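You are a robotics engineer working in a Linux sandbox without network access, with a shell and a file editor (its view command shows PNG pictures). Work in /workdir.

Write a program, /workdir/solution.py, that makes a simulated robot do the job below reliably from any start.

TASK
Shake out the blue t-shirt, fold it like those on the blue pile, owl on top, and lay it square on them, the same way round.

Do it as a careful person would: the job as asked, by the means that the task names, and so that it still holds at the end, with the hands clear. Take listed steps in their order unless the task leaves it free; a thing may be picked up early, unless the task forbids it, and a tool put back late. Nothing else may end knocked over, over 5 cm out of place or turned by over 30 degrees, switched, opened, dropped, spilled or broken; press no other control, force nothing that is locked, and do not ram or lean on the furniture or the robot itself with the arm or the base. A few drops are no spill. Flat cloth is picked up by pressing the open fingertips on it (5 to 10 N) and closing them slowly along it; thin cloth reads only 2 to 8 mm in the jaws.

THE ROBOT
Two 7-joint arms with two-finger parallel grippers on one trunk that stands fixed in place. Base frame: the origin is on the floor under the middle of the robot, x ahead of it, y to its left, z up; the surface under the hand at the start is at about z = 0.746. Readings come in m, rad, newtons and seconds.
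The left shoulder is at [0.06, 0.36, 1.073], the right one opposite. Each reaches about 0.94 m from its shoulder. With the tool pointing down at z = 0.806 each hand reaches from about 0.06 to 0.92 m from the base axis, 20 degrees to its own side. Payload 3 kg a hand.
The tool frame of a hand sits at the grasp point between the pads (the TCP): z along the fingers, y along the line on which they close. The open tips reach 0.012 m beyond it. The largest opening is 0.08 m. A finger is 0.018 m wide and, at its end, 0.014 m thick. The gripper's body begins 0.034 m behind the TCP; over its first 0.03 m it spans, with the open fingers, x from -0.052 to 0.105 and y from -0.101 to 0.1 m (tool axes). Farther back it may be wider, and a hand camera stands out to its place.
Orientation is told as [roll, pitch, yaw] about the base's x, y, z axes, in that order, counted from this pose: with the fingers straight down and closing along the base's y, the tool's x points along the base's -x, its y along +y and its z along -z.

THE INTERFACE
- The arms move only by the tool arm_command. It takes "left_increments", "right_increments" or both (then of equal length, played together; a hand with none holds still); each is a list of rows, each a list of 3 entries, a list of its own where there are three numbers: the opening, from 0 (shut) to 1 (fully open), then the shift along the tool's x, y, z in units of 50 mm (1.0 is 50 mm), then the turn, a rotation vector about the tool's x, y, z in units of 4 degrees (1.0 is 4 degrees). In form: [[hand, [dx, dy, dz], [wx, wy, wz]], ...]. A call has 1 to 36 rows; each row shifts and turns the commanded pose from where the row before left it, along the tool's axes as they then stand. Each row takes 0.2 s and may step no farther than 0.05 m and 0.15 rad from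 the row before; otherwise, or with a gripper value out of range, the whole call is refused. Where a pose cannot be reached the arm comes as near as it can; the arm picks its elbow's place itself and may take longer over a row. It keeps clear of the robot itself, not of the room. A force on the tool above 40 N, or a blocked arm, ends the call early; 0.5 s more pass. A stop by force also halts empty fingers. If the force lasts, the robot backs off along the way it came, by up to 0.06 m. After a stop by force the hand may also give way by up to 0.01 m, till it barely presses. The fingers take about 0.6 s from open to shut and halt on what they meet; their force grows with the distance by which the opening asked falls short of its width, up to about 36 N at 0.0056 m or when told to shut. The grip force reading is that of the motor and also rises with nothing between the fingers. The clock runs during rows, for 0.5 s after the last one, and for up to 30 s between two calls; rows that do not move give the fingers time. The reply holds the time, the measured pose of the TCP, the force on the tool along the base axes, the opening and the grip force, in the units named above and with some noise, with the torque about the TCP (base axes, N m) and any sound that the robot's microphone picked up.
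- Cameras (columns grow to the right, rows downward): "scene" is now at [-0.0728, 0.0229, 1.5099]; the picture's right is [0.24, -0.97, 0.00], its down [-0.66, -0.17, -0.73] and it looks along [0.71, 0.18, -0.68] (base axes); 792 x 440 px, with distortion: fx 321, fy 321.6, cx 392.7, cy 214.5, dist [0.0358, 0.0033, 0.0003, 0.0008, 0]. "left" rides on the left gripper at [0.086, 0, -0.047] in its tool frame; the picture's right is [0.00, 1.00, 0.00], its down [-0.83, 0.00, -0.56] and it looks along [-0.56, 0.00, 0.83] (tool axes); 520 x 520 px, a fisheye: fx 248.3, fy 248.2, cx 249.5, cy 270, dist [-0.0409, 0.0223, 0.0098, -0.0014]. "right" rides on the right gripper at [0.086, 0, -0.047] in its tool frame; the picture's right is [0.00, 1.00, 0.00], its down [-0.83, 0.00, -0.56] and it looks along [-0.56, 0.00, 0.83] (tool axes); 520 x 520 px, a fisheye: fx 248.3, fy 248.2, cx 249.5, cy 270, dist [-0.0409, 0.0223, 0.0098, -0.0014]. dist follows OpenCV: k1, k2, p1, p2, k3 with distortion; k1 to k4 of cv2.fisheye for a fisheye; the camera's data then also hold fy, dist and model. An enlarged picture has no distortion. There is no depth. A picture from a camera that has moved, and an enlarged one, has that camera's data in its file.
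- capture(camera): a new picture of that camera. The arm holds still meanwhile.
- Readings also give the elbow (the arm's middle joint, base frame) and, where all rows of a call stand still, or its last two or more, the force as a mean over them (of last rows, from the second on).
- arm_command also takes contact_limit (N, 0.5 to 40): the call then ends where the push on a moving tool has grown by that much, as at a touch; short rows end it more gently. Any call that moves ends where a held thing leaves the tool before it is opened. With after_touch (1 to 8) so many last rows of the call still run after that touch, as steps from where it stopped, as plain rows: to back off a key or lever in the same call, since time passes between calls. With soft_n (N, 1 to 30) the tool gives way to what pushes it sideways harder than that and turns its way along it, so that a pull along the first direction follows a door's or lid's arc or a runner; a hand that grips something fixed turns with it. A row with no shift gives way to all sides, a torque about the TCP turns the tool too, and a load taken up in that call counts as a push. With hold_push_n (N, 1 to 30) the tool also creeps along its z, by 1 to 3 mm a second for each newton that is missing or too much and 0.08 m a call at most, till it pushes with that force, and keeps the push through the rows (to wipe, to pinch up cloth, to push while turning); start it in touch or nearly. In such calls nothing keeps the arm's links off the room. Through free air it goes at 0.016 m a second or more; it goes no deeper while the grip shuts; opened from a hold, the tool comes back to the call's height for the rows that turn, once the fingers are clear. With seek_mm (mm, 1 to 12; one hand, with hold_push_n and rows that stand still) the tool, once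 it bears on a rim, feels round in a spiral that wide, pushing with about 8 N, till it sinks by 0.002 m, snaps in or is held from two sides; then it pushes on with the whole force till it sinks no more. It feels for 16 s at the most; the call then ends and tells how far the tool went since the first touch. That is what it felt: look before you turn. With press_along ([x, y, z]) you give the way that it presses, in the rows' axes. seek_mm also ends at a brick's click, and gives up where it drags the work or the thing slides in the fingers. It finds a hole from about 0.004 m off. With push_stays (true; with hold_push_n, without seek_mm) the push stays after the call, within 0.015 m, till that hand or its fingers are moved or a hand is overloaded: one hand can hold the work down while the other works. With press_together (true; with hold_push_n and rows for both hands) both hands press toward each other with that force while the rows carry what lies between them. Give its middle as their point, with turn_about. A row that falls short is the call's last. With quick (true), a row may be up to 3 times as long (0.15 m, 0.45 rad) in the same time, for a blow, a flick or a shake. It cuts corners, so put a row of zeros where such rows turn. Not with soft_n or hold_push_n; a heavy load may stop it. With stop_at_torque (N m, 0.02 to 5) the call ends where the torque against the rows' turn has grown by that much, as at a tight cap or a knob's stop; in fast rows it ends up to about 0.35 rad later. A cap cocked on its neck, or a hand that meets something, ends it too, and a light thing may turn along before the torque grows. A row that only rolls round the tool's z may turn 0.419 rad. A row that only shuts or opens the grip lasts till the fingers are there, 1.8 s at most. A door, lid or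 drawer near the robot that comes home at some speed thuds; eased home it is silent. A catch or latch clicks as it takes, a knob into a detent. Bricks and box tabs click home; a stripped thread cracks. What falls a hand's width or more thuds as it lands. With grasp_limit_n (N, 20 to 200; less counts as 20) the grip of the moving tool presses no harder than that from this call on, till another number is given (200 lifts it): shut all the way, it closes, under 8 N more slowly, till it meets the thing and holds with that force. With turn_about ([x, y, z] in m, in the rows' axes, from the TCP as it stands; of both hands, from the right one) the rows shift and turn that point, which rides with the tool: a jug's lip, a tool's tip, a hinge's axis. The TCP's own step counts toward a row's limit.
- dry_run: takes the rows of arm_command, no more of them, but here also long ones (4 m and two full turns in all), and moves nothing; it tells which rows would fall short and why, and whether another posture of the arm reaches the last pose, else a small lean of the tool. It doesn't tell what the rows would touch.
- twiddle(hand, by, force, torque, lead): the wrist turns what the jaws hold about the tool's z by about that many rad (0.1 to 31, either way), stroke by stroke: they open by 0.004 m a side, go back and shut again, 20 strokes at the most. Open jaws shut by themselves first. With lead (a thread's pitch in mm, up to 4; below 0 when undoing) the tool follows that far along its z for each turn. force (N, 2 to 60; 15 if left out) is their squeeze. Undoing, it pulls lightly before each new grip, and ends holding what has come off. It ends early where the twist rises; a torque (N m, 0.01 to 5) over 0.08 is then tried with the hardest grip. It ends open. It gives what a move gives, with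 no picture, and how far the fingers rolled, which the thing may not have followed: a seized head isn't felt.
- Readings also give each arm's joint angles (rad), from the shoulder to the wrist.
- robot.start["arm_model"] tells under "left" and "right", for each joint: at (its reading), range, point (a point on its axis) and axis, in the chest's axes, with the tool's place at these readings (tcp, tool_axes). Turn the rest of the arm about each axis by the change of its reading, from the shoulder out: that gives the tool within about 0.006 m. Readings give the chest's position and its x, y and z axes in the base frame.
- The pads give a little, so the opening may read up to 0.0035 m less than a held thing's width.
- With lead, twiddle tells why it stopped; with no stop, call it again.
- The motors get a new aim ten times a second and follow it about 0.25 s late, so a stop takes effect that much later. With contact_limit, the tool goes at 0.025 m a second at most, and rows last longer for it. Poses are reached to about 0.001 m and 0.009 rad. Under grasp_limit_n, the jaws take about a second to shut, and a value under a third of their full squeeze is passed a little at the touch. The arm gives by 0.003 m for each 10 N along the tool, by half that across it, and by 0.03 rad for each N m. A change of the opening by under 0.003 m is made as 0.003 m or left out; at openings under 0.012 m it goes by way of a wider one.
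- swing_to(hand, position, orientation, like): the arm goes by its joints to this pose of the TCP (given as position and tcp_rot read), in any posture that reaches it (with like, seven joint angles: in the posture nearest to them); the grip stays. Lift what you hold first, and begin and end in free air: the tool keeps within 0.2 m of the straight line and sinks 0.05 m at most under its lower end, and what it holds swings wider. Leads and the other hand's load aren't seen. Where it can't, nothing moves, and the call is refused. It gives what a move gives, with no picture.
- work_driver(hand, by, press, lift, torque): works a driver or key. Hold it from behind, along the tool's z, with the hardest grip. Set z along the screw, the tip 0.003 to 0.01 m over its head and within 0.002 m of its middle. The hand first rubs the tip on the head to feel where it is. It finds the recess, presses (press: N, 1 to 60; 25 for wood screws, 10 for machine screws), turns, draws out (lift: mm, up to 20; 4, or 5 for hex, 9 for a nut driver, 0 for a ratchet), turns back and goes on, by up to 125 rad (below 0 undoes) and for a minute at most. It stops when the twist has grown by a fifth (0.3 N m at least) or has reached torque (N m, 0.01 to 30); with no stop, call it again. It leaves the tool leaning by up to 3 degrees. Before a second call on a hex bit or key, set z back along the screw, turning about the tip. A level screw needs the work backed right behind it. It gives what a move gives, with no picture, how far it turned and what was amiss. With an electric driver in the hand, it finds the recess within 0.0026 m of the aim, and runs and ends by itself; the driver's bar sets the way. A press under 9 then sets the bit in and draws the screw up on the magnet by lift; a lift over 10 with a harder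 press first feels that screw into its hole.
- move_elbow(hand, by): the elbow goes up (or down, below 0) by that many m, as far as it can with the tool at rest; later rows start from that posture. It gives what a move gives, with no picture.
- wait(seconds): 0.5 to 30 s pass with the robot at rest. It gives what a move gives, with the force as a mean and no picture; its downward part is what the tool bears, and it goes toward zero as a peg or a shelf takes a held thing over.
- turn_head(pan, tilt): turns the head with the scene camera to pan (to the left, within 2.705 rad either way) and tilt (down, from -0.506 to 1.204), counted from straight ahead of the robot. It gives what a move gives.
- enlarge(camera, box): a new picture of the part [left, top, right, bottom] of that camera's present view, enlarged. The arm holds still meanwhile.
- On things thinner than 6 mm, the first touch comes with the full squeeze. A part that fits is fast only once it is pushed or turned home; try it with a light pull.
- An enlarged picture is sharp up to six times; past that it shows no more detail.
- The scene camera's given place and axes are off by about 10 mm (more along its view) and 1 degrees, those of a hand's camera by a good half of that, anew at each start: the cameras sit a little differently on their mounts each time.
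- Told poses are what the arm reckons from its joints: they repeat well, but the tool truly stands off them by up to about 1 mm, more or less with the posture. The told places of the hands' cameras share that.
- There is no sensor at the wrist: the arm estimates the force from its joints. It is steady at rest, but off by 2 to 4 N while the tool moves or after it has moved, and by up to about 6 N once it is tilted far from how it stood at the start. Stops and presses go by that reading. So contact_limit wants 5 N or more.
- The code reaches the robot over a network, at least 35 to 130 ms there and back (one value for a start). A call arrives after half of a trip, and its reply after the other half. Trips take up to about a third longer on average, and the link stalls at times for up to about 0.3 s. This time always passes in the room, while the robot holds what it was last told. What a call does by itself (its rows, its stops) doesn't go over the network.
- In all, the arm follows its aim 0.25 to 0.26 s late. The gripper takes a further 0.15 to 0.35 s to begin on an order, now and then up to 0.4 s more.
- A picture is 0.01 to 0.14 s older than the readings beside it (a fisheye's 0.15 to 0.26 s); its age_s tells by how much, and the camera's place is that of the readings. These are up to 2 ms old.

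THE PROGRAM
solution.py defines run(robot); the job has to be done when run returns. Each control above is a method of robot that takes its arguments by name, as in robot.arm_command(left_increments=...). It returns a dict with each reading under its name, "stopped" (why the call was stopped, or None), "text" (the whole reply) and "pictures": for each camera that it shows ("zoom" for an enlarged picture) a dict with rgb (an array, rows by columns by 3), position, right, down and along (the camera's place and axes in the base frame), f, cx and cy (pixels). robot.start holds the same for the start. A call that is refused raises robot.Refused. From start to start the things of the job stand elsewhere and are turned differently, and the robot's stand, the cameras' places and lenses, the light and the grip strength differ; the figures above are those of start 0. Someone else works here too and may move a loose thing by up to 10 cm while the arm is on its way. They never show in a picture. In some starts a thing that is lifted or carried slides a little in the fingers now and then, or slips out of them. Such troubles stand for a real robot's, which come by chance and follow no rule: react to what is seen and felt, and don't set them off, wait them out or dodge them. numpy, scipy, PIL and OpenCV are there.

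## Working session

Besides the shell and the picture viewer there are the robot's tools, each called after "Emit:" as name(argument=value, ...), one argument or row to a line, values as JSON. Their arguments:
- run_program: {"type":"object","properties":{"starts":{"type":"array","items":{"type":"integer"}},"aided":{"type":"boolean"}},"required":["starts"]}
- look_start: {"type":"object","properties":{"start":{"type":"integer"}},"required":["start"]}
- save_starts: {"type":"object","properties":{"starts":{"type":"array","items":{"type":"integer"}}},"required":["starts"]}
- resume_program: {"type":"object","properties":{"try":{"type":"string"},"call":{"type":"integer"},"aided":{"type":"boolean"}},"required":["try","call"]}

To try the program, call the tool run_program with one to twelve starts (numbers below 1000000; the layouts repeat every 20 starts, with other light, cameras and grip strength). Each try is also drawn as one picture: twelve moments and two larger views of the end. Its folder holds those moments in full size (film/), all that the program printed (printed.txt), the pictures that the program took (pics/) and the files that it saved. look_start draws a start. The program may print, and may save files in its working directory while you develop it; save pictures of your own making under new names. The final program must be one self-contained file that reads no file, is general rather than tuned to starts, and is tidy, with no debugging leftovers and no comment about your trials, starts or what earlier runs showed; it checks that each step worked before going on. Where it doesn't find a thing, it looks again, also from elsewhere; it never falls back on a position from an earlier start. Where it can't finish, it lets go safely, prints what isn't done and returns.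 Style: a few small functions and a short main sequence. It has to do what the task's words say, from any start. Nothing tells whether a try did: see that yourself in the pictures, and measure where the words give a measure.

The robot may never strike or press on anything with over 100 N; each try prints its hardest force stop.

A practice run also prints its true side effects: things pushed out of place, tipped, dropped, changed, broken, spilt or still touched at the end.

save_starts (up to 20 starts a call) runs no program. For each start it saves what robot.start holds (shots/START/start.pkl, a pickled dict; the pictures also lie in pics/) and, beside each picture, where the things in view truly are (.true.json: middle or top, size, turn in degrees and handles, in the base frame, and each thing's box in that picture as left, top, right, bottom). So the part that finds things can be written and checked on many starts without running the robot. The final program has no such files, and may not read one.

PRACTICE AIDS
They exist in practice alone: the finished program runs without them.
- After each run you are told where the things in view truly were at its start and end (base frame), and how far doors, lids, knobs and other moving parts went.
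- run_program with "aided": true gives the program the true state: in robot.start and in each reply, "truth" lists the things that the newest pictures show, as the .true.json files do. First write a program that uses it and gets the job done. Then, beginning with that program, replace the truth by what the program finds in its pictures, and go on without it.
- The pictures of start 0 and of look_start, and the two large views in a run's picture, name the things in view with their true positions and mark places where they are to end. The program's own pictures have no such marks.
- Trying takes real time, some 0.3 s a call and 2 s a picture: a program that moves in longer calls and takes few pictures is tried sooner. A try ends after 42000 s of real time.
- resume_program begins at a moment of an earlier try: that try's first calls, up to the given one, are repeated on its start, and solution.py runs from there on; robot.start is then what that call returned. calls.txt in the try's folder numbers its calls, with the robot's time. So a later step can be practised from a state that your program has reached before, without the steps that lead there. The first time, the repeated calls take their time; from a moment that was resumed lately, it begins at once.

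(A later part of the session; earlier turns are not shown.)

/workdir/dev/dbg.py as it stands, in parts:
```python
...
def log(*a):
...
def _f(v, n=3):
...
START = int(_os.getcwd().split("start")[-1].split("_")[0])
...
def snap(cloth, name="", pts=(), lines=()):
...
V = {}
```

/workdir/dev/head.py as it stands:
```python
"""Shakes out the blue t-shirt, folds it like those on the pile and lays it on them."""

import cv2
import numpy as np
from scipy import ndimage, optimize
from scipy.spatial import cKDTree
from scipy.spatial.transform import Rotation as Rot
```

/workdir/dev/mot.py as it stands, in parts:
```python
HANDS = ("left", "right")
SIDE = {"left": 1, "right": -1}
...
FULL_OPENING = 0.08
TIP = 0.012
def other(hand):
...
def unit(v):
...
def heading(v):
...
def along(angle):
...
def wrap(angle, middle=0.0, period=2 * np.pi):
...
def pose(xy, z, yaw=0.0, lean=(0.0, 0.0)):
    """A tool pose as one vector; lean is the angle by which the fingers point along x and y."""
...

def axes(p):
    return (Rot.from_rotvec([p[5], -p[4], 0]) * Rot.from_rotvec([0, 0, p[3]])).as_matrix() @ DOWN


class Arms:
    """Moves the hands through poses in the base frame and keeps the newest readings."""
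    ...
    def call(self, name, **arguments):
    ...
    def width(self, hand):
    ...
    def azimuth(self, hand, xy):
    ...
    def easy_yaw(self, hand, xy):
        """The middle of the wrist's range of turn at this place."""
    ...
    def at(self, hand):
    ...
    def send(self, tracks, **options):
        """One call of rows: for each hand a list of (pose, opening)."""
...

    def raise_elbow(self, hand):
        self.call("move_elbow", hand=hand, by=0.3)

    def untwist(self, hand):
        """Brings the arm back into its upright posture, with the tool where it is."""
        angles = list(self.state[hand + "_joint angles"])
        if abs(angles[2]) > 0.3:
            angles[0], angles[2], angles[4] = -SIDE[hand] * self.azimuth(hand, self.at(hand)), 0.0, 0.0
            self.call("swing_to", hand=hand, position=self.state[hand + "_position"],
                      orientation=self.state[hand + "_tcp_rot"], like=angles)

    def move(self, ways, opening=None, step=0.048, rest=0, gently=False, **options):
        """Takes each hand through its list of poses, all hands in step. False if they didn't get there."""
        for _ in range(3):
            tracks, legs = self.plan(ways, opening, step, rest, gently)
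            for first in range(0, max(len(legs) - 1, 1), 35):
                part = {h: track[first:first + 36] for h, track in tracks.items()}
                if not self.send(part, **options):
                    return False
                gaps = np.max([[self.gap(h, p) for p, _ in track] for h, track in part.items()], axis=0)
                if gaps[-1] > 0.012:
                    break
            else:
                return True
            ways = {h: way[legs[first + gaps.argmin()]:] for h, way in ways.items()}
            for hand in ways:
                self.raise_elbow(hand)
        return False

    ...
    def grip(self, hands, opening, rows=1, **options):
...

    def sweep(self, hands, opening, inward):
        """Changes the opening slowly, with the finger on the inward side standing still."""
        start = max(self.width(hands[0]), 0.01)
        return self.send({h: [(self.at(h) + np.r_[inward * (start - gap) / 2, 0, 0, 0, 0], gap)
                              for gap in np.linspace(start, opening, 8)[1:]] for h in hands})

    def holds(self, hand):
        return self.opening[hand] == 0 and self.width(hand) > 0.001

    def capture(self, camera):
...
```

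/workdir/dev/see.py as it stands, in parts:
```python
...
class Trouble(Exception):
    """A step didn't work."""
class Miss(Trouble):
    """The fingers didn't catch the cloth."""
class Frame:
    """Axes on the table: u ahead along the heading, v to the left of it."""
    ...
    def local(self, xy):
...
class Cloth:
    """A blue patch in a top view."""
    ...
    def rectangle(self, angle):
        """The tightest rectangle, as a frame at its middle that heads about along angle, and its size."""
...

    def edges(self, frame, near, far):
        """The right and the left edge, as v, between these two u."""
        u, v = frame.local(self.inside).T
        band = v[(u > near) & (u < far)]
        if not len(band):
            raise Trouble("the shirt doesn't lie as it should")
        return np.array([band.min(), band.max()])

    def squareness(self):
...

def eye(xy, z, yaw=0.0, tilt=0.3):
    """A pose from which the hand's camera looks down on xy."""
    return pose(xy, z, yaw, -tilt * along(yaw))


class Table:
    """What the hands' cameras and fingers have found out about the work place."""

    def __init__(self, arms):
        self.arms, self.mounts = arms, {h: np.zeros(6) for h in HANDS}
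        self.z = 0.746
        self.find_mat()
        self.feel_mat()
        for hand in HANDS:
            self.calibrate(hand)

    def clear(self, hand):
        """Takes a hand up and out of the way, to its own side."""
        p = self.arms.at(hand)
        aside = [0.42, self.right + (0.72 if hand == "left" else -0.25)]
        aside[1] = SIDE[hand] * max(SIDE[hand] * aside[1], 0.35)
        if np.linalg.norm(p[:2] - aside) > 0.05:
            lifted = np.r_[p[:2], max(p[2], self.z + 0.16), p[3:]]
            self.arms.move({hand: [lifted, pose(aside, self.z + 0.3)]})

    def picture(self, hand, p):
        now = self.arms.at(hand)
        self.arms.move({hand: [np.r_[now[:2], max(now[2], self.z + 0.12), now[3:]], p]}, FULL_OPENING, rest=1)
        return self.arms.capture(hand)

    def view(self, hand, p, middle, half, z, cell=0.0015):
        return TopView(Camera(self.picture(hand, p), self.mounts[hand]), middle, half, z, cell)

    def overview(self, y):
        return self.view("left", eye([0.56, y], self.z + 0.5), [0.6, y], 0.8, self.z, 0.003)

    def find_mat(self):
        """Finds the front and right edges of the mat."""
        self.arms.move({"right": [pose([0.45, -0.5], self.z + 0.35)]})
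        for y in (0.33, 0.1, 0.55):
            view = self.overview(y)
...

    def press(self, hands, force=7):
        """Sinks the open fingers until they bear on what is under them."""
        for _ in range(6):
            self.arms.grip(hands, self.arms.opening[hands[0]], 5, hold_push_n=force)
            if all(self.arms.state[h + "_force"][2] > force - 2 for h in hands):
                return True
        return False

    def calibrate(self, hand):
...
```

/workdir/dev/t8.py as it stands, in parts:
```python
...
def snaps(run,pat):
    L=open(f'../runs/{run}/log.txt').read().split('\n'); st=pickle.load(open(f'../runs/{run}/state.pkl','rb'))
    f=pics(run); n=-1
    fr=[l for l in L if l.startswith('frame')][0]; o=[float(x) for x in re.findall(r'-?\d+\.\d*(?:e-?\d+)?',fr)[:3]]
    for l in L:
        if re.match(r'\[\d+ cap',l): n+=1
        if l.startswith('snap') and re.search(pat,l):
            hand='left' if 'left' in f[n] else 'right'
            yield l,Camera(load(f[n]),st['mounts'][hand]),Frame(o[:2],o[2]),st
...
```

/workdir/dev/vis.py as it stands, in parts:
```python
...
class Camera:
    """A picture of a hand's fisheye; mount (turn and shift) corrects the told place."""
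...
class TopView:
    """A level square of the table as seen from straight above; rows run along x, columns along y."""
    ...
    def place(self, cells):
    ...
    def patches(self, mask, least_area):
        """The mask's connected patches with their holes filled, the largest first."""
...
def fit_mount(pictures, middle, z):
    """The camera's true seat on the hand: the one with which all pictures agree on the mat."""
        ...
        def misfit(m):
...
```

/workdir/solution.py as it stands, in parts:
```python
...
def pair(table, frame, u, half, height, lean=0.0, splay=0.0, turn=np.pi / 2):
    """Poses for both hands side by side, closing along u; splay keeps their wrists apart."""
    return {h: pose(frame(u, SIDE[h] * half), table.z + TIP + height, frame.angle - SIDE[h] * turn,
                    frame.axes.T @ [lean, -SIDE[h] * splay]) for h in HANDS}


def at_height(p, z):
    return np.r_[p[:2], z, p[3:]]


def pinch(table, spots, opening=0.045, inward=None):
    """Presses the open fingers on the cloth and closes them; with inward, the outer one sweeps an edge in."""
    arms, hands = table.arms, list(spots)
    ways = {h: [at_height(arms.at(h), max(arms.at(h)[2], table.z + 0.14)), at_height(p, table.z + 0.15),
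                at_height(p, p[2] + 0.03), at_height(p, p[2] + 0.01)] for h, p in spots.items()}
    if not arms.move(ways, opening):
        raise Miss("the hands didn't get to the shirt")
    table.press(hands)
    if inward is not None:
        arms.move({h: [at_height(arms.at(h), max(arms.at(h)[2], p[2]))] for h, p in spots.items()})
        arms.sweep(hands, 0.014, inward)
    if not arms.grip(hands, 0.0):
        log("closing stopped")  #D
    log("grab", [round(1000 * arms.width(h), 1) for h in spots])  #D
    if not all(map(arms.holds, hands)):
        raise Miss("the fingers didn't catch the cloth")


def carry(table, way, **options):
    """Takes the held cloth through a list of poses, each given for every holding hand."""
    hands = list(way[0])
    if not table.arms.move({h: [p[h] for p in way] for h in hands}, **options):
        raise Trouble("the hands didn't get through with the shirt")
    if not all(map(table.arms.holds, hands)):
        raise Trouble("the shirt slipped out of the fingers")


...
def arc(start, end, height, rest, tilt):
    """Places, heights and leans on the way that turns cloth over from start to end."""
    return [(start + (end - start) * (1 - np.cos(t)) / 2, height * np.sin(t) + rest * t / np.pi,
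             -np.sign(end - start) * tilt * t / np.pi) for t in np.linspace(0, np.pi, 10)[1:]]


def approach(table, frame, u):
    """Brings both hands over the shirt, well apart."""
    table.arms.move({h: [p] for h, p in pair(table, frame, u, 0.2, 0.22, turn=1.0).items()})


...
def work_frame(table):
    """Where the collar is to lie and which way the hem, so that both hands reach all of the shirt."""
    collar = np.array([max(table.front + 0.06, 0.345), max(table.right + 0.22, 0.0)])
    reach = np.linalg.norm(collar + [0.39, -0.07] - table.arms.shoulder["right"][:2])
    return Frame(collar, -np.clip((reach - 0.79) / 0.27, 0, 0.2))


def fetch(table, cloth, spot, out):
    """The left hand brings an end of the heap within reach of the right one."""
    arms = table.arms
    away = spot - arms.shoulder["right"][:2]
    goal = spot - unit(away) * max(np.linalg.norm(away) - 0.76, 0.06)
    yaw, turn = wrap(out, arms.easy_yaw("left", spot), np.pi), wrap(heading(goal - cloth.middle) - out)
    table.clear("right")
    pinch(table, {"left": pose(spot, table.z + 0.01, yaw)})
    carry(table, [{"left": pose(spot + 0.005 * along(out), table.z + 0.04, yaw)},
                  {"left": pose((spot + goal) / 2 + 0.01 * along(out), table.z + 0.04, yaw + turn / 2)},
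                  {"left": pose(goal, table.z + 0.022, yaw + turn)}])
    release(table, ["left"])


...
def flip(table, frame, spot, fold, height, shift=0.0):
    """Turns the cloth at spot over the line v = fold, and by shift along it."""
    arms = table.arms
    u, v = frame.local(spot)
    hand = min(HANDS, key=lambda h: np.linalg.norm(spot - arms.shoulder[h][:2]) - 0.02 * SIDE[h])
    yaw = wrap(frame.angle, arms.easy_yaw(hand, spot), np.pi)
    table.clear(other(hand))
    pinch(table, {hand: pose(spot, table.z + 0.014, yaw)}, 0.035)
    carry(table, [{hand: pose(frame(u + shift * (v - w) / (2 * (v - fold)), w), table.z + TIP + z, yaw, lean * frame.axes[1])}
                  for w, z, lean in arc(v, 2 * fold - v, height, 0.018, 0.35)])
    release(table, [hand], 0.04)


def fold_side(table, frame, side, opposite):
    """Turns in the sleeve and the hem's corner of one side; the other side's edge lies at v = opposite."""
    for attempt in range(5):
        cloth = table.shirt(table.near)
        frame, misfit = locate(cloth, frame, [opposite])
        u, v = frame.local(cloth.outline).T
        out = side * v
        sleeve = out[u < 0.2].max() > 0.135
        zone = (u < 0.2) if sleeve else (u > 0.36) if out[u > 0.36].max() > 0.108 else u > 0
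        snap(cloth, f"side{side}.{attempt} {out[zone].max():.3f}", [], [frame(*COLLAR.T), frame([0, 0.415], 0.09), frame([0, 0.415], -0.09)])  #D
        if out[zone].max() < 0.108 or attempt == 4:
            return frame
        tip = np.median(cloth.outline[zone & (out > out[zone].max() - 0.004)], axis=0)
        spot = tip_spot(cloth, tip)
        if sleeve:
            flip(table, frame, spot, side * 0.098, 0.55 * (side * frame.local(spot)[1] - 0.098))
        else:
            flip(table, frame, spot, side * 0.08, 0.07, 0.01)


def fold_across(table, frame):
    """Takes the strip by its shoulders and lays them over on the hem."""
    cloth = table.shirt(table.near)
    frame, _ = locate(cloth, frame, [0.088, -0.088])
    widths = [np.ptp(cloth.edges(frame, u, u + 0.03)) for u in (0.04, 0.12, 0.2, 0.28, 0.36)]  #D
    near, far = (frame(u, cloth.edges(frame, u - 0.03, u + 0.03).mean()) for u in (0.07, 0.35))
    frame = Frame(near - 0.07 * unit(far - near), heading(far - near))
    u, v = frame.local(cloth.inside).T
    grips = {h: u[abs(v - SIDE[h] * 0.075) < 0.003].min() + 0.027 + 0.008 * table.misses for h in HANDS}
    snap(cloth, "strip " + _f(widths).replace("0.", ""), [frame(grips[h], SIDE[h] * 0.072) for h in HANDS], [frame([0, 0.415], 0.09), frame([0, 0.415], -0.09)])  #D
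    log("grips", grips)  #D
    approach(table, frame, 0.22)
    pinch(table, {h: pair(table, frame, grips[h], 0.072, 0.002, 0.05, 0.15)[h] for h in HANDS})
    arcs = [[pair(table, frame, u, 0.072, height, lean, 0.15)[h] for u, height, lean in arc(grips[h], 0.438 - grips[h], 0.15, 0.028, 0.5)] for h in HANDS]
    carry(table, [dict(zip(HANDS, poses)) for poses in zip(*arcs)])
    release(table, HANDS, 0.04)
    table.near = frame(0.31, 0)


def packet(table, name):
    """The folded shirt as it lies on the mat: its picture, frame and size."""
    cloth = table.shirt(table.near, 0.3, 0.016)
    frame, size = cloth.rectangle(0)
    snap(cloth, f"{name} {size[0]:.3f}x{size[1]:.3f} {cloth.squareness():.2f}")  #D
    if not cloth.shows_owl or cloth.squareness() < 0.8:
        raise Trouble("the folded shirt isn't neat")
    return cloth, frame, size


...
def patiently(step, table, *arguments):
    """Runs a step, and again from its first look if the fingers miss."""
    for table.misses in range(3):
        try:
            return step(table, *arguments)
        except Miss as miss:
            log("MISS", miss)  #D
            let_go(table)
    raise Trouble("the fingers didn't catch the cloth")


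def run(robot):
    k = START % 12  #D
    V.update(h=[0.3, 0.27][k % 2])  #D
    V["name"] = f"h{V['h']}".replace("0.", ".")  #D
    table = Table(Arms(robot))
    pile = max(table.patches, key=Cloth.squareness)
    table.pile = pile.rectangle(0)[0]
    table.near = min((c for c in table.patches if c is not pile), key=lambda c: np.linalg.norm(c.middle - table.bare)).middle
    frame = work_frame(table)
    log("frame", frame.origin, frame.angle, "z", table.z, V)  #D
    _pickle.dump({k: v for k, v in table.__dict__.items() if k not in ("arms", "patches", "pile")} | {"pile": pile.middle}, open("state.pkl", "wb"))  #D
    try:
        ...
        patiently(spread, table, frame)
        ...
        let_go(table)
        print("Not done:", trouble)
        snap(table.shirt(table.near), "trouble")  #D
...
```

```bash
cd /workdir/dev; mkdir -p old; cp mot.py see.py unf.py fold.py job.py old/; python3 - <<'E'
s=open('mot.py').read()
a=s.index('    def untwist'); b=s.index('    def move(')
s=s[:a]+'''    def untwist(self, hand):
        """Brings the upper arm, which drifts round in time, back upright; the tool stays where it is."""
        for _ in range(3):
            angles = np.array(self.state[hand + "_joint angles"])
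            if abs(angles[2]) < 0.7:
                return
            upright = [-SIDE[hand] * self.azimuth(hand, self.at(hand)), 0, 0]
            angles[[0, 2, 4]] += (upright - angles[[0, 2, 4]]) * min(1.4 / abs(angles[2]), 1)
            try:
                self.call("swing_to", hand=hand, position=self.state[hand + "_position"],
                          orientation=self.state[hand + "_tcp_rot"], like=angles.tolist())
            except self.robot.Refused:
                return

'''+s[b:]
s=s.replace('''    def raise_elbow(self, hand):
        self.call("move_elbow", hand=hand, by=0.3)

''','')
s=s.replace('''                self.raise_elbow(hand)''','''                self.call("move_elbow", hand=hand, by=0.3)''')
s=s.replace('''        return self.opening[hand] == 0 and self.width(hand) > 0.001''','''        return self.opening[hand] == 0 and 0.001 < self.width(hand) < 0.02''')
open('mot.py','w').write(s)

s=open('see.py').read()
s=s.replace('''    def edges(self, frame, near, far):
        """The right and the left edge, as v, between these two u."""
        u, v = frame.local(self.inside).T
        band = v[(u > near) & (u < far)]
        if not len(band):
            raise Trouble("the shirt doesn't lie as it should")
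        return np.array([band.min(), band.max()])
''','''    def edges(self, frame, axis, at, half=0.015):
        """Where the cloth begins and ends along an axis of the frame, in a band that crosses the other one."""
        places = frame.local(self.inside)
        band = places[abs(places[:, 1 - axis] - at) < half, axis]
        if not len(band):
            raise Trouble("the shirt doesn't lie as it should")
        return np.array([band.min(), band.max()])

    def outermost(self, direction):
        return self.outline[np.argmax(self.outline @ direction)]

    def grip_at(self, tip):
        """A place just inside a tip of the outline."""
        return self.inside[np.linalg.norm(self.inside - tip, axis=1) < 0.028].mean(0)
''')
a=s.index('def eye(')
s=s[:a]+'''def eye(xy, z, yaw=0.0, tilt=0.3):
    """A pose from which the hand's camera looks down on xy."""
    return pose(xy, z, yaw, -tilt * along(yaw))


def owl_place(first, second):
    """The point where the lines of sight to the owl meet, from two views of the same cloth."""
    eyes = [cloth.view.camera.position for cloth in (first, second)]
    rays = [np.r_[cloth.owl.mean(0), cloth.view.z] - at for cloth, at in zip((first, second), eyes)]
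    return eyes[0] + rays[0] * np.linalg.lstsq(np.c_[rays[0], -rays[1]], eyes[1] - eyes[0], rcond=None)[0][0]


class Table:
    """What the hands' cameras and fingers have found out about the work place."""

    def __init__(self, arms):
        self.arms, self.mounts = arms, {h: np.zeros(6) for h in HANDS}
        self.z = 0.746
        self.survey()
        self.feel_mat()
        for hand in HANDS:
            self.calibrate(hand)

    def clear(self, hand):
        """Takes a hand up and out of the way, to its own side."""
        p = self.arms.at(hand)
        aside = [0.42, self.right + (0.72 if hand == "left" else -0.25)]
        aside[1] = SIDE[hand] * max(SIDE[hand] * aside[1], 0.35)
        if np.linalg.norm(p[:2] - aside) > 0.05:
            self.arms.move({hand: [at_height(p, max(p[2], self.z + 0.16)), pose(aside, self.z + 0.3)]})
            self.arms.untwist(hand)

    def picture(self, hand, p):
        now = self.arms.at(hand)
        self.arms.move({hand: [at_height(now, max(now[2], self.z + 0.12)), p]}, FULL_OPENING, rest=1)
        return self.arms.capture(hand)

    def view(self, hand, p, middle, half, z, cell=0.0015):
        view = TopView(Camera(self.picture(hand, p), self.mounts[hand]), middle, half, z, cell)
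        self.arms.untwist(hand)
        return view

    def cloths(self, view):
        on_mat = (view.xy[..., 0] > self.front - 0.012) & (view.xy[..., 1] > self.right - 0.055)
        return [Cloth(view, patch) for patch in view.patches(view.cloth & on_mat, 0.008)]

    def survey(self):
        """Finds the mat's front and right edges, the pile and the shirt, from one place after another."""
        self.arms.move({"right": [pose([0.45, -0.5], self.z + 0.35)]})
        for y in (0.33, 0.1, 0.55, 0.22, 0.44):
            view = self.view("left", eye([0.56, y], self.z + 0.5), [0.6, y], 0.8, self.z, 0.003)
            for mat in view.patches(view.mat, 0.2)[:1]:
                self.front, self.right = np.percentile(view.xy[mat], 0.5, axis=0)
                self.bare = np.array([self.front + 0.18, self.right + 0.25])
                beside = view.xy[view.seen & (abs(view.xy[..., 0] - self.front - 0.15) < 0.05)]
                cloths = sorted(self.cloths(view), key=Cloth.squareness)
                if len(cloths) > 1 and cloths[-1].squareness() > 0.82 and beside[:, 1].min() < self.right - 0.03:
                    self.pile = Frame(cloths.pop().middle, 0.0)
                    self.near = max(cloths, key=lambda c: c.area).middle
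                    return
        raise Trouble("the mat with the shirt and the pile wasn't found")

    def feel_mat(self):
        """Measures the mat's height with the fingertips."""
        spot = self.bare + [0, 0.08]
        self.arms.move({"left": [pose(spot, self.z + 0.1), pose(spot, self.z + 0.03)]}, 0.04)
        for _ in range(4):
            creep = [(self.arms.at("left") - [0, 0, 0.0004 * row, 0, 0, 0], 0.04) for row in range(1, 37)]
            if not self.arms.send({"left": creep}, contact_limit=6):
                self.z = self.arms.at("left")[2] - TIP
                return
        raise Trouble("the mat wasn't felt")

    def calibrate(self, hand):
        self.clear(other(hand))
        views = (0.06, 0.31, 0, 0.3), (0.03, 0.13, 0, 0.1), (0.03, 0.21, -1.1, 0.4), (0.03, 0.21, -2.4, 0.2)
        poses = [eye(self.bare + ahead * along(SIDE[hand] * yaw), self.z + height, SIDE[hand] * yaw, tilt)
                 for ahead, height, yaw, tilt in views]
        self.mounts[hand] = fit_mount([self.picture(hand, p) for p in poses], self.bare, self.z)

    def look(self, what, near, height, z, wanted, aside=0.0):
        """Looks at a cloth from above; again, and from elsewhere, until all of it is in view."""
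        for attempt in range(5):
            hand = "left" if near[1] > -0.02 else "right"
            self.clear(other(hand))
            view = self.view(hand, eye(near + [0.06, aside], self.z + height + 0.03 * attempt), near, 0.36, z)
            found = list(filter(wanted, self.cloths(view)))
            if found:
                cloth = min(found, key=lambda c: np.linalg.norm(c.middle - near))
                if cloth.whole and np.linalg.norm(cloth.middle - near) < 0.09:
                    return cloth
            near = cloth.middle if found else self.bare + [0.1, (0.0, 0.25, 0.45, -0.15, 0.0)[attempt]]
        raise Trouble(what + " wasn't found")

    def shirt(self, height=0.4, thick=0.005):
        cloth = self.look("the shirt", self.near, height, self.z + thick,
                          lambda c: np.linalg.norm(c.inside - self.pile.origin, axis=1).min() > 0.04)
        self.near = cloth.middle
        return cloth

    def stack(self, z, aside=0.0):
        return self.look("the pile", self.pile.origin, 0.36, z,
                         lambda c: c.shows_owl and np.linalg.norm(c.middle - self.pile.origin) < 0.2, aside)

    def measure_pile(self):
        """Finds the pile's height and size, and its frame, which heads from the owl to the collar."""
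        self.top = owl_place(self.stack(self.z + 0.03, -0.14), self.stack(self.z + 0.03))[2]
        cloth = self.stack(self.top - 0.008)
        self.owl = cloth.owl.mean(0)
        self.pile, self.pile_size = cloth.rectangle(heading(cloth.middle - self.owl))
        snap(cloth, f"pile {self.pile_size[0]:.3f}x{self.pile_size[1]:.3f} {self.top:.4f}")  #D
'''
open('see.py','w').write(s)
s=open('mot.py').read()
s=s.replace('''def axes(p):''','''def at_height(p, z):
    return np.r_[p[:2], z, p[3:]]


def axes(p):''')
s=s.replace('''    def sweep(self''','''    def press(self, hands, force=7):
        """Sinks the open fingers until they bear on what is under them."""
        for _ in range(6):
            self.grip(hands, self.opening[hands[0]], 5, hold_push_n=force)
            if all(self.state[h + "_force"][2] > force - 2 for h in hands):
                return

    def sweep(self''')
open('mot.py','w').write(s)
E
cat > unf.py <<'E'


# ---------------------------------------------------------------- the shirt's shape

WIDTH = 0.31
HALF_COLLAR = np.array([(0.018, 0.072), (0.012, 0.061), (0.0, 0.053), (0.006, 0.03), (0.009, 0.01)])
COLLAR = np.concatenate([HALF_COLLAR, HALF_COLLAR * [1, -1]])


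def contour(edges):
    """Points of the flat shirt's outline, with u from the collar: the collar, and side edges at these v."""
    return np.concatenate([COLLAR] + [np.c_[np.linspace(0.22, 0.38, 6), np.full(6, v)] for v in edges])


def locate(cloth, guess, edges):
    """The frame at the collar of the shirt whose side edges lie at these v, and the outline's worst misfit."""
    tree, model, best = cKDTree(cloth.outline), contour(edges), np.r_[guess.origin, guess.angle]
    for reach in (0.04, 0.012, 0.003):
        tries = best + np.mgrid[-1:1:11j, -1:1:11j, -3:3:11j].reshape(3, -1).T * reach
        gaps = tree.query([Frame(t[:2], t[2])(*model.T) for t in tries])[0]
        index = np.argmin((np.minimum(gaps, 0.012) ** 1.5).sum(1))
        best = tries[index]
    return Frame(best[:2], best[2]), gaps[index].max()


def hem_corners(cloth, angle):
    """The left and right corner of the square end that points about along angle."""
    best, found = 0.9, None
    for turn in angle + np.arange(-0.9, 0.9, 0.02):
        u, v = Frame(cloth.middle, turn).local(cloth.inside[::3]).T
        band = v[u > u.max() - 0.12]
        fill = 3 * len(band) * cloth.view.cell ** 2 / (0.12 * np.ptp(band))
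        if fill > best and abs(np.ptp(band) - WIDTH) < 0.035:
            best, found = fill, turn
    if found is None:
        raise Trouble("the hem didn't fall open")
    return [cloth.outermost(along(found + SIDE[h] * np.pi / 4)) for h in HANDS]


def sleeve_ends(cloth, frame):
    """The right and left sleeve's end: out to the sides of an opened shirt, or the far ends of a heap."""
    if cloth.area > 0.06:
        return [cloth.outermost(frame.axes.T @ [-0.3, side]) for side in (-1, 1)]
    hull = cv2.convexHull(cloth.outline.astype("f4"))[:, 0].astype(float)
    gaps = np.linalg.norm(hull[:, None] - hull, axis=-1)
    return sorted(hull[list(np.unravel_index(gaps.argmax(), gaps.shape))], key=lambda p: p[1] - 0.5 * p[0])
E
: > fold.py
cat > job.py <<'E'


# ---------------------------------------------------------------- handling cloth

def pair(table, frame, u, half, height, lean=0.0, splay=0.0, turn=np.pi / 2):
    """Poses for both hands side by side, closing along u; splay keeps their wrists apart."""
    return {h: pose(frame(u, SIDE[h] * half), table.z + TIP + height, frame.angle - SIDE[h] * turn,
                    frame.axes.T @ [lean, -SIDE[h] * splay]) for h in HANDS}


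def approach(table, frame, u):
    """Brings both hands over the shirt, well apart."""
    table.arms.move({h: [p] for h, p in pair(table, frame, u, 0.2, 0.22, turn=1.0).items()})
    for hand in HANDS:
        table.arms.untwist(hand)


def pinch(table, spots, opening=0.045, inward=None):
    """Presses the open fingers on the cloth and closes them; with inward, the outer one sweeps an edge in."""
    arms, hands = table.arms, list(spots)
    ways = {h: [at_height(arms.at(h), max(arms.at(h)[2], table.z + 0.14)), at_height(p, table.z + 0.15),
                at_height(p, p[2] + 0.03), at_height(p, p[2] + 0.01)] for h, p in spots.items()}
    if not arms.move(ways, opening):
        raise Miss("the hands didn't get to the shirt")
    arms.press(hands)
    if inward is not None:
        arms.move({h: [at_height(arms.at(h), max(arms.at(h)[2], p[2]))] for h, p in spots.items()})
        arms.sweep(hands, 0.014, inward)
    arms.grip(hands, 0.0)
    log("grab", [round(1000 * arms.width(h), 1) for h in spots])  #D
    if not all(map(arms.holds, hands)):
        raise Miss("the fingers didn't catch the cloth")


def carry(table, way, **options):
    """Takes the held cloth through a list of poses, each given for every holding hand."""
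    hands = list(way[0])
    arrived = table.arms.move({h: [p[h] for p in way] for h in hands}, **options)
    if not all(map(table.arms.holds, hands)):
        raise Trouble("the shirt slipped out of the fingers")
    if not arrived:
        raise Trouble("the hands didn't get through with the shirt")


def release(table, hands, opening=0.045, inward=None, away=(0.0, 0.0)):
    """Opens the fingers, draws them away level and lifts them."""
    arms = table.arms
    if inward is None:
        arms.grip(hands, opening)
    else:
        arms.sweep(hands, opening, inward)
    arms.move({h: [arms.at(h) + np.r_[away, z, 0, 0, 0] for z in (0.005, 0.1)] for h in hands})


def let_go(table):
    """Sets down whatever the hands hold and lifts them off it."""
    arms = table.arms
    lowered = {h: [at_height(arms.at(h), min(arms.at(h)[2], table.z + 0.09))] for h in HANDS if arms.holds(h)}
    if lowered:
        arms.move(lowered, step=0.03)
    release(table, HANDS)


def patiently(step, table, *arguments):
    """Runs a step, and again from its first look if the fingers miss."""
    for _ in range(3):
        try:
            return step(table, *arguments)
        except Miss as miss:
            log("MISS", miss)  #D
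            trouble = miss
            let_go(table)
    raise Trouble(str(trouble))


def arc(start, end, height, rest, tilt):
    """Places, heights and leans on the way that turns cloth over from start to end."""
    return [(start + (end - start) * (1 - np.cos(t)) / 2, height * np.sin(t) + rest * t / np.pi,
             -np.sign(end - start) * tilt * t / np.pi) for t in np.linspace(0, np.pi, 10)[1:]]


# ---------------------------------------------------------------- shaking out

def work_frame(table):
    """Where the collar is to lie and which way the hem, so that both hands reach all of the shirt."""
    collar = np.array([max(table.front + 0.06, 0.345), max(table.right + 0.22, 0.0)])
    reach = np.linalg.norm(collar + [0.39, -0.07] - table.arms.shoulder["right"][:2])
    return Frame(collar, -np.clip((reach - 0.79) / 0.27, 0, 0.2))


def fetch(table, cloth, spot, out):
    """The left hand brings an end of the heap within reach of the right one."""
    arms = table.arms
    away = spot - arms.shoulder["right"][:2]
    goal = spot - unit(away) * max(np.linalg.norm(away) - 0.76, 0.06)
    yaw, turn = wrap(out, arms.easy_yaw("left", spot), np.pi), wrap(heading(goal - cloth.middle) - out)
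    table.clear("right")
    pinch(table, {"left": pose(spot, table.z + 0.01, yaw)})
    carry(table, [{"left": pose(spot + 0.005 * along(out), table.z + 0.04, yaw)},
                  {"left": pose((spot + goal) / 2 + 0.01 * along(out), table.z + 0.04, yaw + turn / 2)},
                  {"left": pose(goal, table.z + 0.022, yaw + turn)}])
    release(table, ["left"])


def take_sleeves(table, frame):
    """Lifts the shirt by the ends of its sleeves; gives half the span to which it may be stretched."""
    arms = table.arms
    cloth = table.shirt(0.33)
    ends = sleeve_ends(cloth, frame)
    leftward = ends[1] - cloth.middle
    for fetched in range(4):
        snap(cloth, "heap", ends)  #D
        right, left = map(cloth.grip_at, ends)
        out = heading(ends[0] - ends[1])
        if np.linalg.norm(right - arms.shoulder["right"][:2]) < 0.8:
            break
        if fetched == 3:
            raise Trouble("the shirt lies out of the right hand's reach")
        fetch(table, cloth, right, out)
        cloth = table.shirt(0.33)
        end = cloth.outermost(leftward)
        ends = max(cloth.outline, key=lambda p: np.linalg.norm(p - end)), end
    spots = {"right": pose(right, table.z + 0.01, wrap(out + np.pi, arms.easy_yaw("right", right))),
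             "left": pose(left, table.z + 0.01, wrap(out, arms.easy_yaw("left", left)))}
    arms.move({h: [p + np.r_[-SIDE[h] * 0.08 * along(out), 0.21, 0, 0, 0]] for h, p in spots.items()})
    pinch(table, spots)
    half = min(np.linalg.norm(left - right) / 2, 0.2) if cloth.area > 0.06 else 0.2
    outward = np.clip(half - np.linalg.norm(left - right) / 2, 0, 0.04) * along(out)
    carry(table, [{h: arms.at(h) + np.r_[-SIDE[h] * outward, 0.15, 0, 0, 0] for h in HANDS}])
    return half


def shake(table, frame):
    """Shakes the shirt by its sleeves and lays it down towards the robot."""
    half = take_sleeves(table, frame)
    carry(table, [pair(table, frame, 0.3, half, 0.4)], gently=True)
    shakes = np.repeat([(0.32, 0.51), (0.28, 0.38), (0.32, 0.51), (0.3, 0.38)], 2, axis=0)
    carry(table, [pair(table, frame, u, half, height) for u, height in shakes], quick=True, step=0.145)
    carry(table, [pair(table, frame, u, half + 0.005, height) for u, height in ((0.39, 0.34), (0.06, 0.02))], gently=True)
    release(table, HANDS, 0.05)
    table.near = frame(0.2, 0)


def spread(table, frame):
    """Lifts the shirt by the corners of its hem and draws it out flat, swaying it to free the sleeves."""
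    cloth = table.shirt()
    snap(cloth, "lay1")  #D
    left, right = hem_corners(cloth, frame.angle)
    hem, half = Frame((left + right) / 2, heading(left - right) - np.pi / 2), np.linalg.norm(left - right) / 2 - 0.015
    pinch(table, pair(table, hem, -0.01, half, -0.002))
    half = np.clip(WIDTH / 2 - 0.015, half, half + 0.01)
    carry(table, [pair(table, frame, u, half, height) for u, height in ((0.28, 0.12), (0.12, 0.3))])
    carry(table, [pair(table, frame, -0.04, half, 0.44)], gently=True)
    sway = min(frame.local(table.pile.origin)[1] - 0.35, 0.12)
    way = (0.02, 0, 0.28), (0.04, sway, 0.27), (0.08, -0.07, 0.26), (0.14, 0.05, 0.24), (0.3, 0, 0.12), (0.395, 0, 0.012)
    carry(table, [pair(table, Frame(frame(0, v), frame.angle), u, half, height) for u, v, height in way], step=0.035)
    release(table, HANDS)
    table.near = frame(0.2, 0)


def shake_out(table):
    """Leaves the shirt lying flat and face down, with the collar nearest."""
    frame = work_frame(table)
    log("frame", frame.origin, frame.angle, "z", table.z, V)  #D
    patiently(shake, table, frame)
    patiently(spread, table, frame)
    cloth = table.shirt()
    table.collar, misfit = locate(cloth, frame, [WIDTH / 2 + 0.003, -WIDTH / 2 - 0.003])
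    snap(cloth, f"flat {misfit:.3f}")  #D
    if V.pop("again", 0):  #D
        raise Trouble("forced")  #D
    if cloth.shows_owl or misfit > 0.014:
        raise Trouble("the shirt doesn't lie flat on its face")


# ---------------------------------------------------------------- folding

def flip(table, spot, fold, height, shift=0.0):
    """Turns the cloth at spot over the line v = fold, and by shift along it."""
    arms, frame = table.arms, table.collar
    u, v = frame.local(spot)
    hand = min(HANDS, key=lambda h: np.linalg.norm(spot - arms.shoulder[h][:2]) - 0.02 * SIDE[h])
    yaw = wrap(frame.angle, arms.easy_yaw(hand, spot), np.pi)
    table.clear(other(hand))
    pinch(table, {hand: pose(spot, table.z + 0.014, yaw)}, 0.035)
    carry(table, [{hand: pose(frame(u + shift * (v - w) / (2 * (v - fold)), w), table.z + TIP + z, yaw, lean * frame.axes[1])}
                  for w, z, lean in arc(v, 2 * fold - v, height, 0.018, 0.35)])
    release(table, [hand], 0.04)


def fold_side(table, side, opposite):
    """Turns in the sleeve and the hem's corner of one side; the other side's edge lies at v = opposite."""
    half = table.pile_size[1] / 2
    for _ in range(5):
        cloth = table.shirt()
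        table.collar = locate(cloth, table.collar, [opposite])[0]
        u, out = (table.collar.local(cloth.outline) * [1, side]).T
        snap(cloth, f"side{side}.{_} {out.max():.3f}", [], [table.collar([0, 0.415], 0.09), table.collar([0, 0.415], -0.09)])  #D
        wide = out > half + 0.018
        if not wide.any():
            return
        sleeve = (out[u < 0.2] > half + 0.045).any()
        zone = u < 0.2 if sleeve else u > 0.36 if wide[u > 0.36].any() else wide
        spot = cloth.grip_at(np.median(cloth.outline[zone & (out > out[zone].max() - 0.004)], axis=0))
        if sleeve:
            flip(table, spot, side * (half + 0.008), 0.55 * (side * table.collar.local(spot)[1] - half - 0.008))
        else:
            flip(table, spot, side * (half - 0.01), 0.07, 0.01)
    raise Trouble("a side of the shirt didn't stay folded")


def fold_across(table):
    """Takes the strip by its shoulders and lays them over on the hem."""
    cloth = table.shirt()
    frame = locate(cloth, table.collar, np.array([0.49, -0.49]) * table.pile_size[1])[0]
    near, far = (frame(u, cloth.edges(frame, 1, u, 0.03).mean()) for u in (0.07, 0.35))
    frame = Frame(near - 0.07 * unit(far - near), heading(far - near))
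    grips = {h: cloth.edges(frame, 0, SIDE[h] * 0.075, 0.003)[0] + 0.027 for h in HANDS}
    snap(cloth, "strip " + _f([np.ptp(cloth.edges(frame, 1, u)) for u in (0.055, 0.135, 0.215, 0.295, 0.375)]).replace("0.", ""), [frame(grips[h], SIDE[h] * 0.072) for h in HANDS], [frame([0, 0.415], 0.09), frame([0, 0.415], -0.09)])  #D
    approach(table, frame, 0.22)
    pinch(table, {h: pair(table, frame, grips[h], 0.072, 0.002, 0.05, 0.15)[h] for h in HANDS})
    arcs = [[pair(table, frame, u, 0.072, height, lean, 0.15)[h]
             for u, height, lean in arc(grips[h], 2 * table.pile_size[0] + 0.002 - grips[h], 0.14, 0.045, 0.5)] for h in HANDS]
    carry(table, [dict(zip(HANDS, poses)) for poses in zip(*arcs)])
    release(table, HANDS, 0.04, away=0.03 * frame.axes[0])
    table.near = frame(0.31, 0)


def packet(table):
    """The folded shirt as it lies on the mat, its frame and its size."""
    cloth = table.shirt(0.3, 0.016)
    snap(cloth, "packet " + _f(cloth.rectangle(0)[1]) + f" {cloth.squareness():.2f}")  #D
    if not cloth.shows_owl or cloth.squareness() < 0.75:
        raise Trouble("the folded shirt isn't square with its owl on top")
    return cloth, *cloth.rectangle(heading(cloth.middle - cloth.owl.mean(0)))


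def fold(table):
    patiently(fold_side, table, 1, -WIDTH / 2 - 0.002)
    patiently(fold_side, table, -1, table.pile_size[1] / 2 - 0.004)
    patiently(fold_across, table)
    patiently(pull_near, table)


def pull_near(table):
    """Draws the folded shirt by the corners of its fold into line with the pile, which smooths it."""
    _, frame, size = packet(table)
    turn = np.clip(wrap(table.pile.angle - frame.angle), -0.6, 0.6)
    goal = Frame([table.pile.origin[0] + 0.01, max(table.right + 0.12, 0.1)], frame.angle + turn)
    u, half = 0.016 - size[0] / 2, max(size[1] / 2 - 0.022, 0.068)
    approach(table, frame, 0)
    pinch(table, pair(table, frame, u, half, 0.008, 0, 0.15), 0.055)
    carry(table, [pair(table, frame, u, half, 0.02, 0, 0.15), pair(table, goal, u, half, 0.015, 0, 0.15)], step=0.03)
    release(table, HANDS, 0.055)
    table.near = goal.origin


# ---------------------------------------------------------------- stacking

def lay_on_pile(table):
    """Scoops up the folded shirt's left edge, slides it to the pile and draws it over the top."""
    def hand(on, v, z, lean=-0.12):
        return {"left": pose(on(-0.012, v), z + TIP, on.angle, lean * on.axes[1])}

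    table.measure_pile()
    cloth, frame, size = packet(table)
    pile, top, side = Frame(table.pile(0.006, 0), table.pile.angle), table.top, -table.pile_size[1] / 2
    inner, high = cloth.edges(frame, 1, -0.012)[1] - 0.052, top + max(size[1] - 0.09, 0.09)
    pinch(table, hand(frame, inner + 0.035, table.z + 0.006), 0.068, -frame.axes[1])
    carry(table, [hand(frame, inner + 0.01, table.z + 0.04), hand(pile, side - 0.13, table.z + 0.04)], step=0.025)
    carry(table, [hand(pile, side - 0.02, high), hand(pile, -0.02, high), hand(pile, inner + 0.018, top + 0.012, 0)], step=0.025)
    release(table, ["left"], 0.068, -pile.axes[1])


def overhang(table, name):
    """The pile from above, and how far each point of its outline lies beyond each of its former edges."""
    cloth = table.stack(table.top + 0.015)
    places = table.pile.local(cloth.outline)
    over = np.c_[places, -places] - np.tile(table.pile_size, 2) / 2 - 0.003
    snap(cloth, f"{name} " + _f(1000 * over.max(0), 0) + " o" + _f(1000 * (cloth.owl.mean(0) - table.owl), 0), [], [table.pile(*(np.array([[-1, -1, 1, 1, -1], [-1, 1, 1, -1, -1]]).T * (table.pile_size / 2 + 0.003)).T)])  #D
    return cloth, over


def tuck(table, cloth, over):
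    """Pushes the part that stands out most back over the pile."""
    side = over.max(0).argmax()
    depth, out = over[:, side].max(), along(table.pile.angle + side * np.pi / 2)
    spot = (cloth.outline - over[:, side, None] * out)[over[:, side] > depth - 0.008].mean(0)
    yaw = wrap(heading(-out), table.arms.easy_yaw("left", spot))
    way = (depth + 0.03, 0.08), (depth + 0.03, -0.015), (0.018, 0), (0.009 - min(depth, 0.024), 0.005), (0.03, 0.02), (0.03, 0.08)
    poses = [pose(spot + gap * out, table.top + TIP + z, yaw, -0.3 * out) for gap, z in way]
    table.arms.move({"left": poses[:1]}, 0.04)
    table.arms.move({"left": poses[1:]}, step=0.012)


def pat(table):
    """Pats the top shirt down along both of its side folds."""
    spots = [(-0.075, -0.02), (-0.025, -0.02), (0.025, -0.02), (0.03, 0.025), (-0.02, 0.025), (-0.07, 0.025)]
    way = [pose(table.pile(*spot), table.top + TIP + z, table.pile.angle) for spot in spots for z in (0.06, 0.014, 0.06)]
    table.arms.move({"left": way[:1]}, FULL_OPENING)
    table.arms.move({"left": way[1:]}, step=0.02)


def square_up(table):
    """Tidies the shirt on the pile and checks how it lies there."""
    for _ in range(3):
        cloth, over = overhang(table, "laid")
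        if over.max() < 0.01:
            break
        tuck(table, cloth, over)
    pat(table)
    aslant = table.stack(table.top + 0.015, -0.14)
    cloth, over = overhang(table, "end")
    owl = owl_place(aslant, cloth)
    log("OWL", owl, table.owl, table.top)  #D
    table.picture("left", pose(table.pile(0.0, -0.2), table.top + 0.1, np.pi / 2, (0, 0.2)))  #D
    if owl[2] < table.top + 0.006:
        raise Trouble("the shirt isn't on the pile")
    if over.max() > 0.015 or abs(owl[:2] - table.owl).max() > 0.03:
        raise Trouble("the shirt doesn't lie square on the pile")


# ---------------------------------------------------------------- the job

def attempt(table, steps, tries):
    """Runs the steps in turn, all over again after a trouble."""
    for left in reversed(range(tries)):
        try:
            for step in steps:
                step(table)
            return
        except Trouble as trouble:
            log("TROUBLE", trouble)  #D
            let_go(table)
            if not left:
                raise


def run(robot):
    V.update(again=START % 3 == 0)  #D
    table = Table(Arms(robot))
    try:
        table.measure_pile()
        _pickle.dump({k: (v.origin, v.angle) if k == "pile" else v for k, v in table.__dict__.items() if k != "arms"}, open("state.pkl", "wb"))  #D
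        attempt(table, [shake_out, fold], 4)
        patiently(lay_on_pile, table)
        square_up(table)
    except (Trouble, robot.Refused) as trouble:
        log("TROUBLE", trouble)  #D
        let_go(table)
        print("Not done:", trouble)
    for hand in HANDS:
        table.clear(hand)
E
cat > x34.py <<'E'

def run(robot):
    arms = Arms(robot)
    for hand, q in (("left", (-1.9, 2.4)), ("left", (-2.4, 2.8)), ("right", (-1.6, 2.1))):
        arms.move({hand: [eye([0.478, SIDE[hand] * 0.112], 1.042)]})
        for share in (0.33, 0.66, 1):
            a = np.array(arms.state[hand + "_joint angles"]); t = a[0] + a[2]
            a[2] = q[1] * share; a[0] = t - a[2]
            arms.call("swing_to", hand=hand, position=arms.state[hand + "_position"], orientation=arms.state[hand + "_tcp_rot"], like=a.tolist())
        log("untwist"); arms.untwist(hand)
        arms.move({hand: [pose([0.45, SIDE[hand] * 0.5], 1.05)]})
    table = Table(arms)
    table.measure_pile()
    log(table.pile.origin, table.pile.angle, table.owl, table.z, table.near)
E
./build.sh head.py mot.py vis.py see.py unf.py fold.py dbg.py job.py x34.py
```

```text
built
```

Emit:
run_program(
  starts=[40],
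  aided=true,
)

```text
start 40: the program ran to its end; ended at 120 s after 53 calls; force stops 0; side effects: none; picture: runs/034_start40/film.png
truly, at the start (base frame, m): blue t-shirt middle [0.692, 0.244, 0.774], its own corners (two of the hem, then the upper outer ends) [[0.616, 0.222, 0.743], [0.684, 0.246, 0.743], [0.762, 0.159, 0.743], [0.621, 0.306, 0.743]], the middle of its top edge [0.779, 0.24, 0.747], 20% lying open; purple album page middle [0.524, -0.055, 0.756], turned -90.0 degrees; blue album page middle [0.612, -0.055, 0.756], turned -90.0 degrees; album back cover middle [0.552, -0.25, 0.767], turned -90.0 degrees; spacer strip middle [0.662, -0.15, 0.755], turned -90.0 degrees; yellow album page middle [0.7, -0.055, 0.756], turned -90.0 degrees; spacer strip middle [0.662, -0.2, 0.755], turned -90.0 degrees; spacer strip middle [0.662, -0.25, 0.755], turned -90.0 degrees
truly, at the end (base frame, m): blue t-shirt middle [0.692, 0.244, 0.774], its own corners (two of the hem, then the upper outer ends) [[0.616, 0.222, 0.743], [0.684, 0.246, 0.743], [0.762, 0.159, 0.743], [0.621, 0.306, 0.743]], the middle of its top edge [0.779, 0.24, 0.747], 20% lying open; folded blue t-shirt middle [0.419, 0.87, 0.773], turned -89.0 degrees; album back cover middle [0.552, -0.25, 0.767], turned -90.0 degrees; folded blue t-shirt middle [0.429, 0.874, 0.752], turned -91.0 degrees; spacer strip middle [0.662, -0.25, 0.755], turned -90.0 degrees; yellow napkin middle [0.662, 0.833, 0.766], its own corners [[0.688, 0.93, 0.768], [0.655, 0.828, 0.742], [0.716, 0.734, 0.742], [0.728, 0.899, 0.742]], 29% lying open; spacer strip middle [0.662, -0.2, 0.755], turned -90.0 degrees; purple album page middle [0.524, -0.055, 0.756], turned -90.0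 degrees; spacer strip middle [0.662, -0.15, 0.755], turned -90.0 degrees
```

```bash
cd /workdir/dev; grep -E 'swi|untw|snap|^\[0' ../runs/034_start40/log.txt | sed -E 's/F[-0-9,]+ w[0-9.]+ //g' | cut -c1-150; tail -1 ../runs/034_start40/log.txt
```

```text
[2 swi 1s t=5]  l:0.478,0.114,1.043 0.00,-0.30,0.00 e1.39 q0.1,-0.0,0.4
[3 swi 1s t=8]  l:0.478,0.114,1.044 -0.00,-0.30,0.01 e1.39 q-1.1,0.1,1.6
[4 swi 1s t=10]  l:0.478,0.114,1.044 -0.00,-0.30,0.01 e1.39 q-1.5,0.0,2.0
untwist
[5 swi 1s t=13]  l:0.478,0.114,1.044 -0.00,-0.30,0.01 e1.39 q-1.5,0.0,2.0
[6 swi 1s t=16]  l:0.478,0.114,1.044 -0.00,-0.30,0.01 e1.39 q-1.5,0.0,2.0
[7 swi 1s t=19]  l:0.478,0.114,1.044 -0.00,-0.30,0.01 e1.39 q-1.6,0.0,2.1
[10 swi 1s t=27]  l:0.477,0.111,1.041 -0.00,-0.30,0.00 e1.39 q-1.5,-0.0,2.0
[11 swi 1s t=28]  l:0.477,0.111,1.041 -0.00,-0.30,0.00 e1.39 q-1.5,-0.0,2.0
[12 swi 1s t=30]  l:0.477,0.111,1.041 -0.00,-0.30,0.00 e1.39 q-1.5,-0.0,2.0
untwist
[13 swi 1s t=33]  l:0.477,0.111,1.041 -0.00,-0.30,0.00 e1.39 q-1.5,-0.0,2.0
[14 swi 1s t=36]  l:0.477,0.110,1.041 -0.00,-0.30,0.00 e1.39 q-1.5,-0.0,2.0
[15 swi 1s t=39]  l:0.477,0.110,1.041 -0.00,-0.30,0.00 e1.39 q-1.5,-0.0,2.0
[18 swi 1s t=46]  r:0.478,-0.112,1.041 -0.00,-0.30,0.00 e1.39 q0.5,0.0,-0.1
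[19 swi 2s t=49]  r:0.478,-0.112,1.042 -0.00,-0.30,0.00 e1.39 q0.5,0.0,-0.0
[20 swi 2s t=53]  r:0.478,-0.112,1.042 -0.00,-0.30,0.00 e1.39 q0.5,0.0,-0.0
untwist
[25 swi 2s t=63]  l:0.559,0.332,1.244 0.00,-0.29,0.00 e1.39 q-0.2,0.0,0.2
snap 1 pile 0.221x0.184 0.7806
[0.4170921  0.87064059] 0.02984150439850264 [0.34872326 0.86977513] 0.7424 [0.70149617 0.23202805]
[0.4170921  0.87064059] 0.02984150439850264 [0.34872326 0.86977513] 0.7424 [0.70149617 0.23202805]
```

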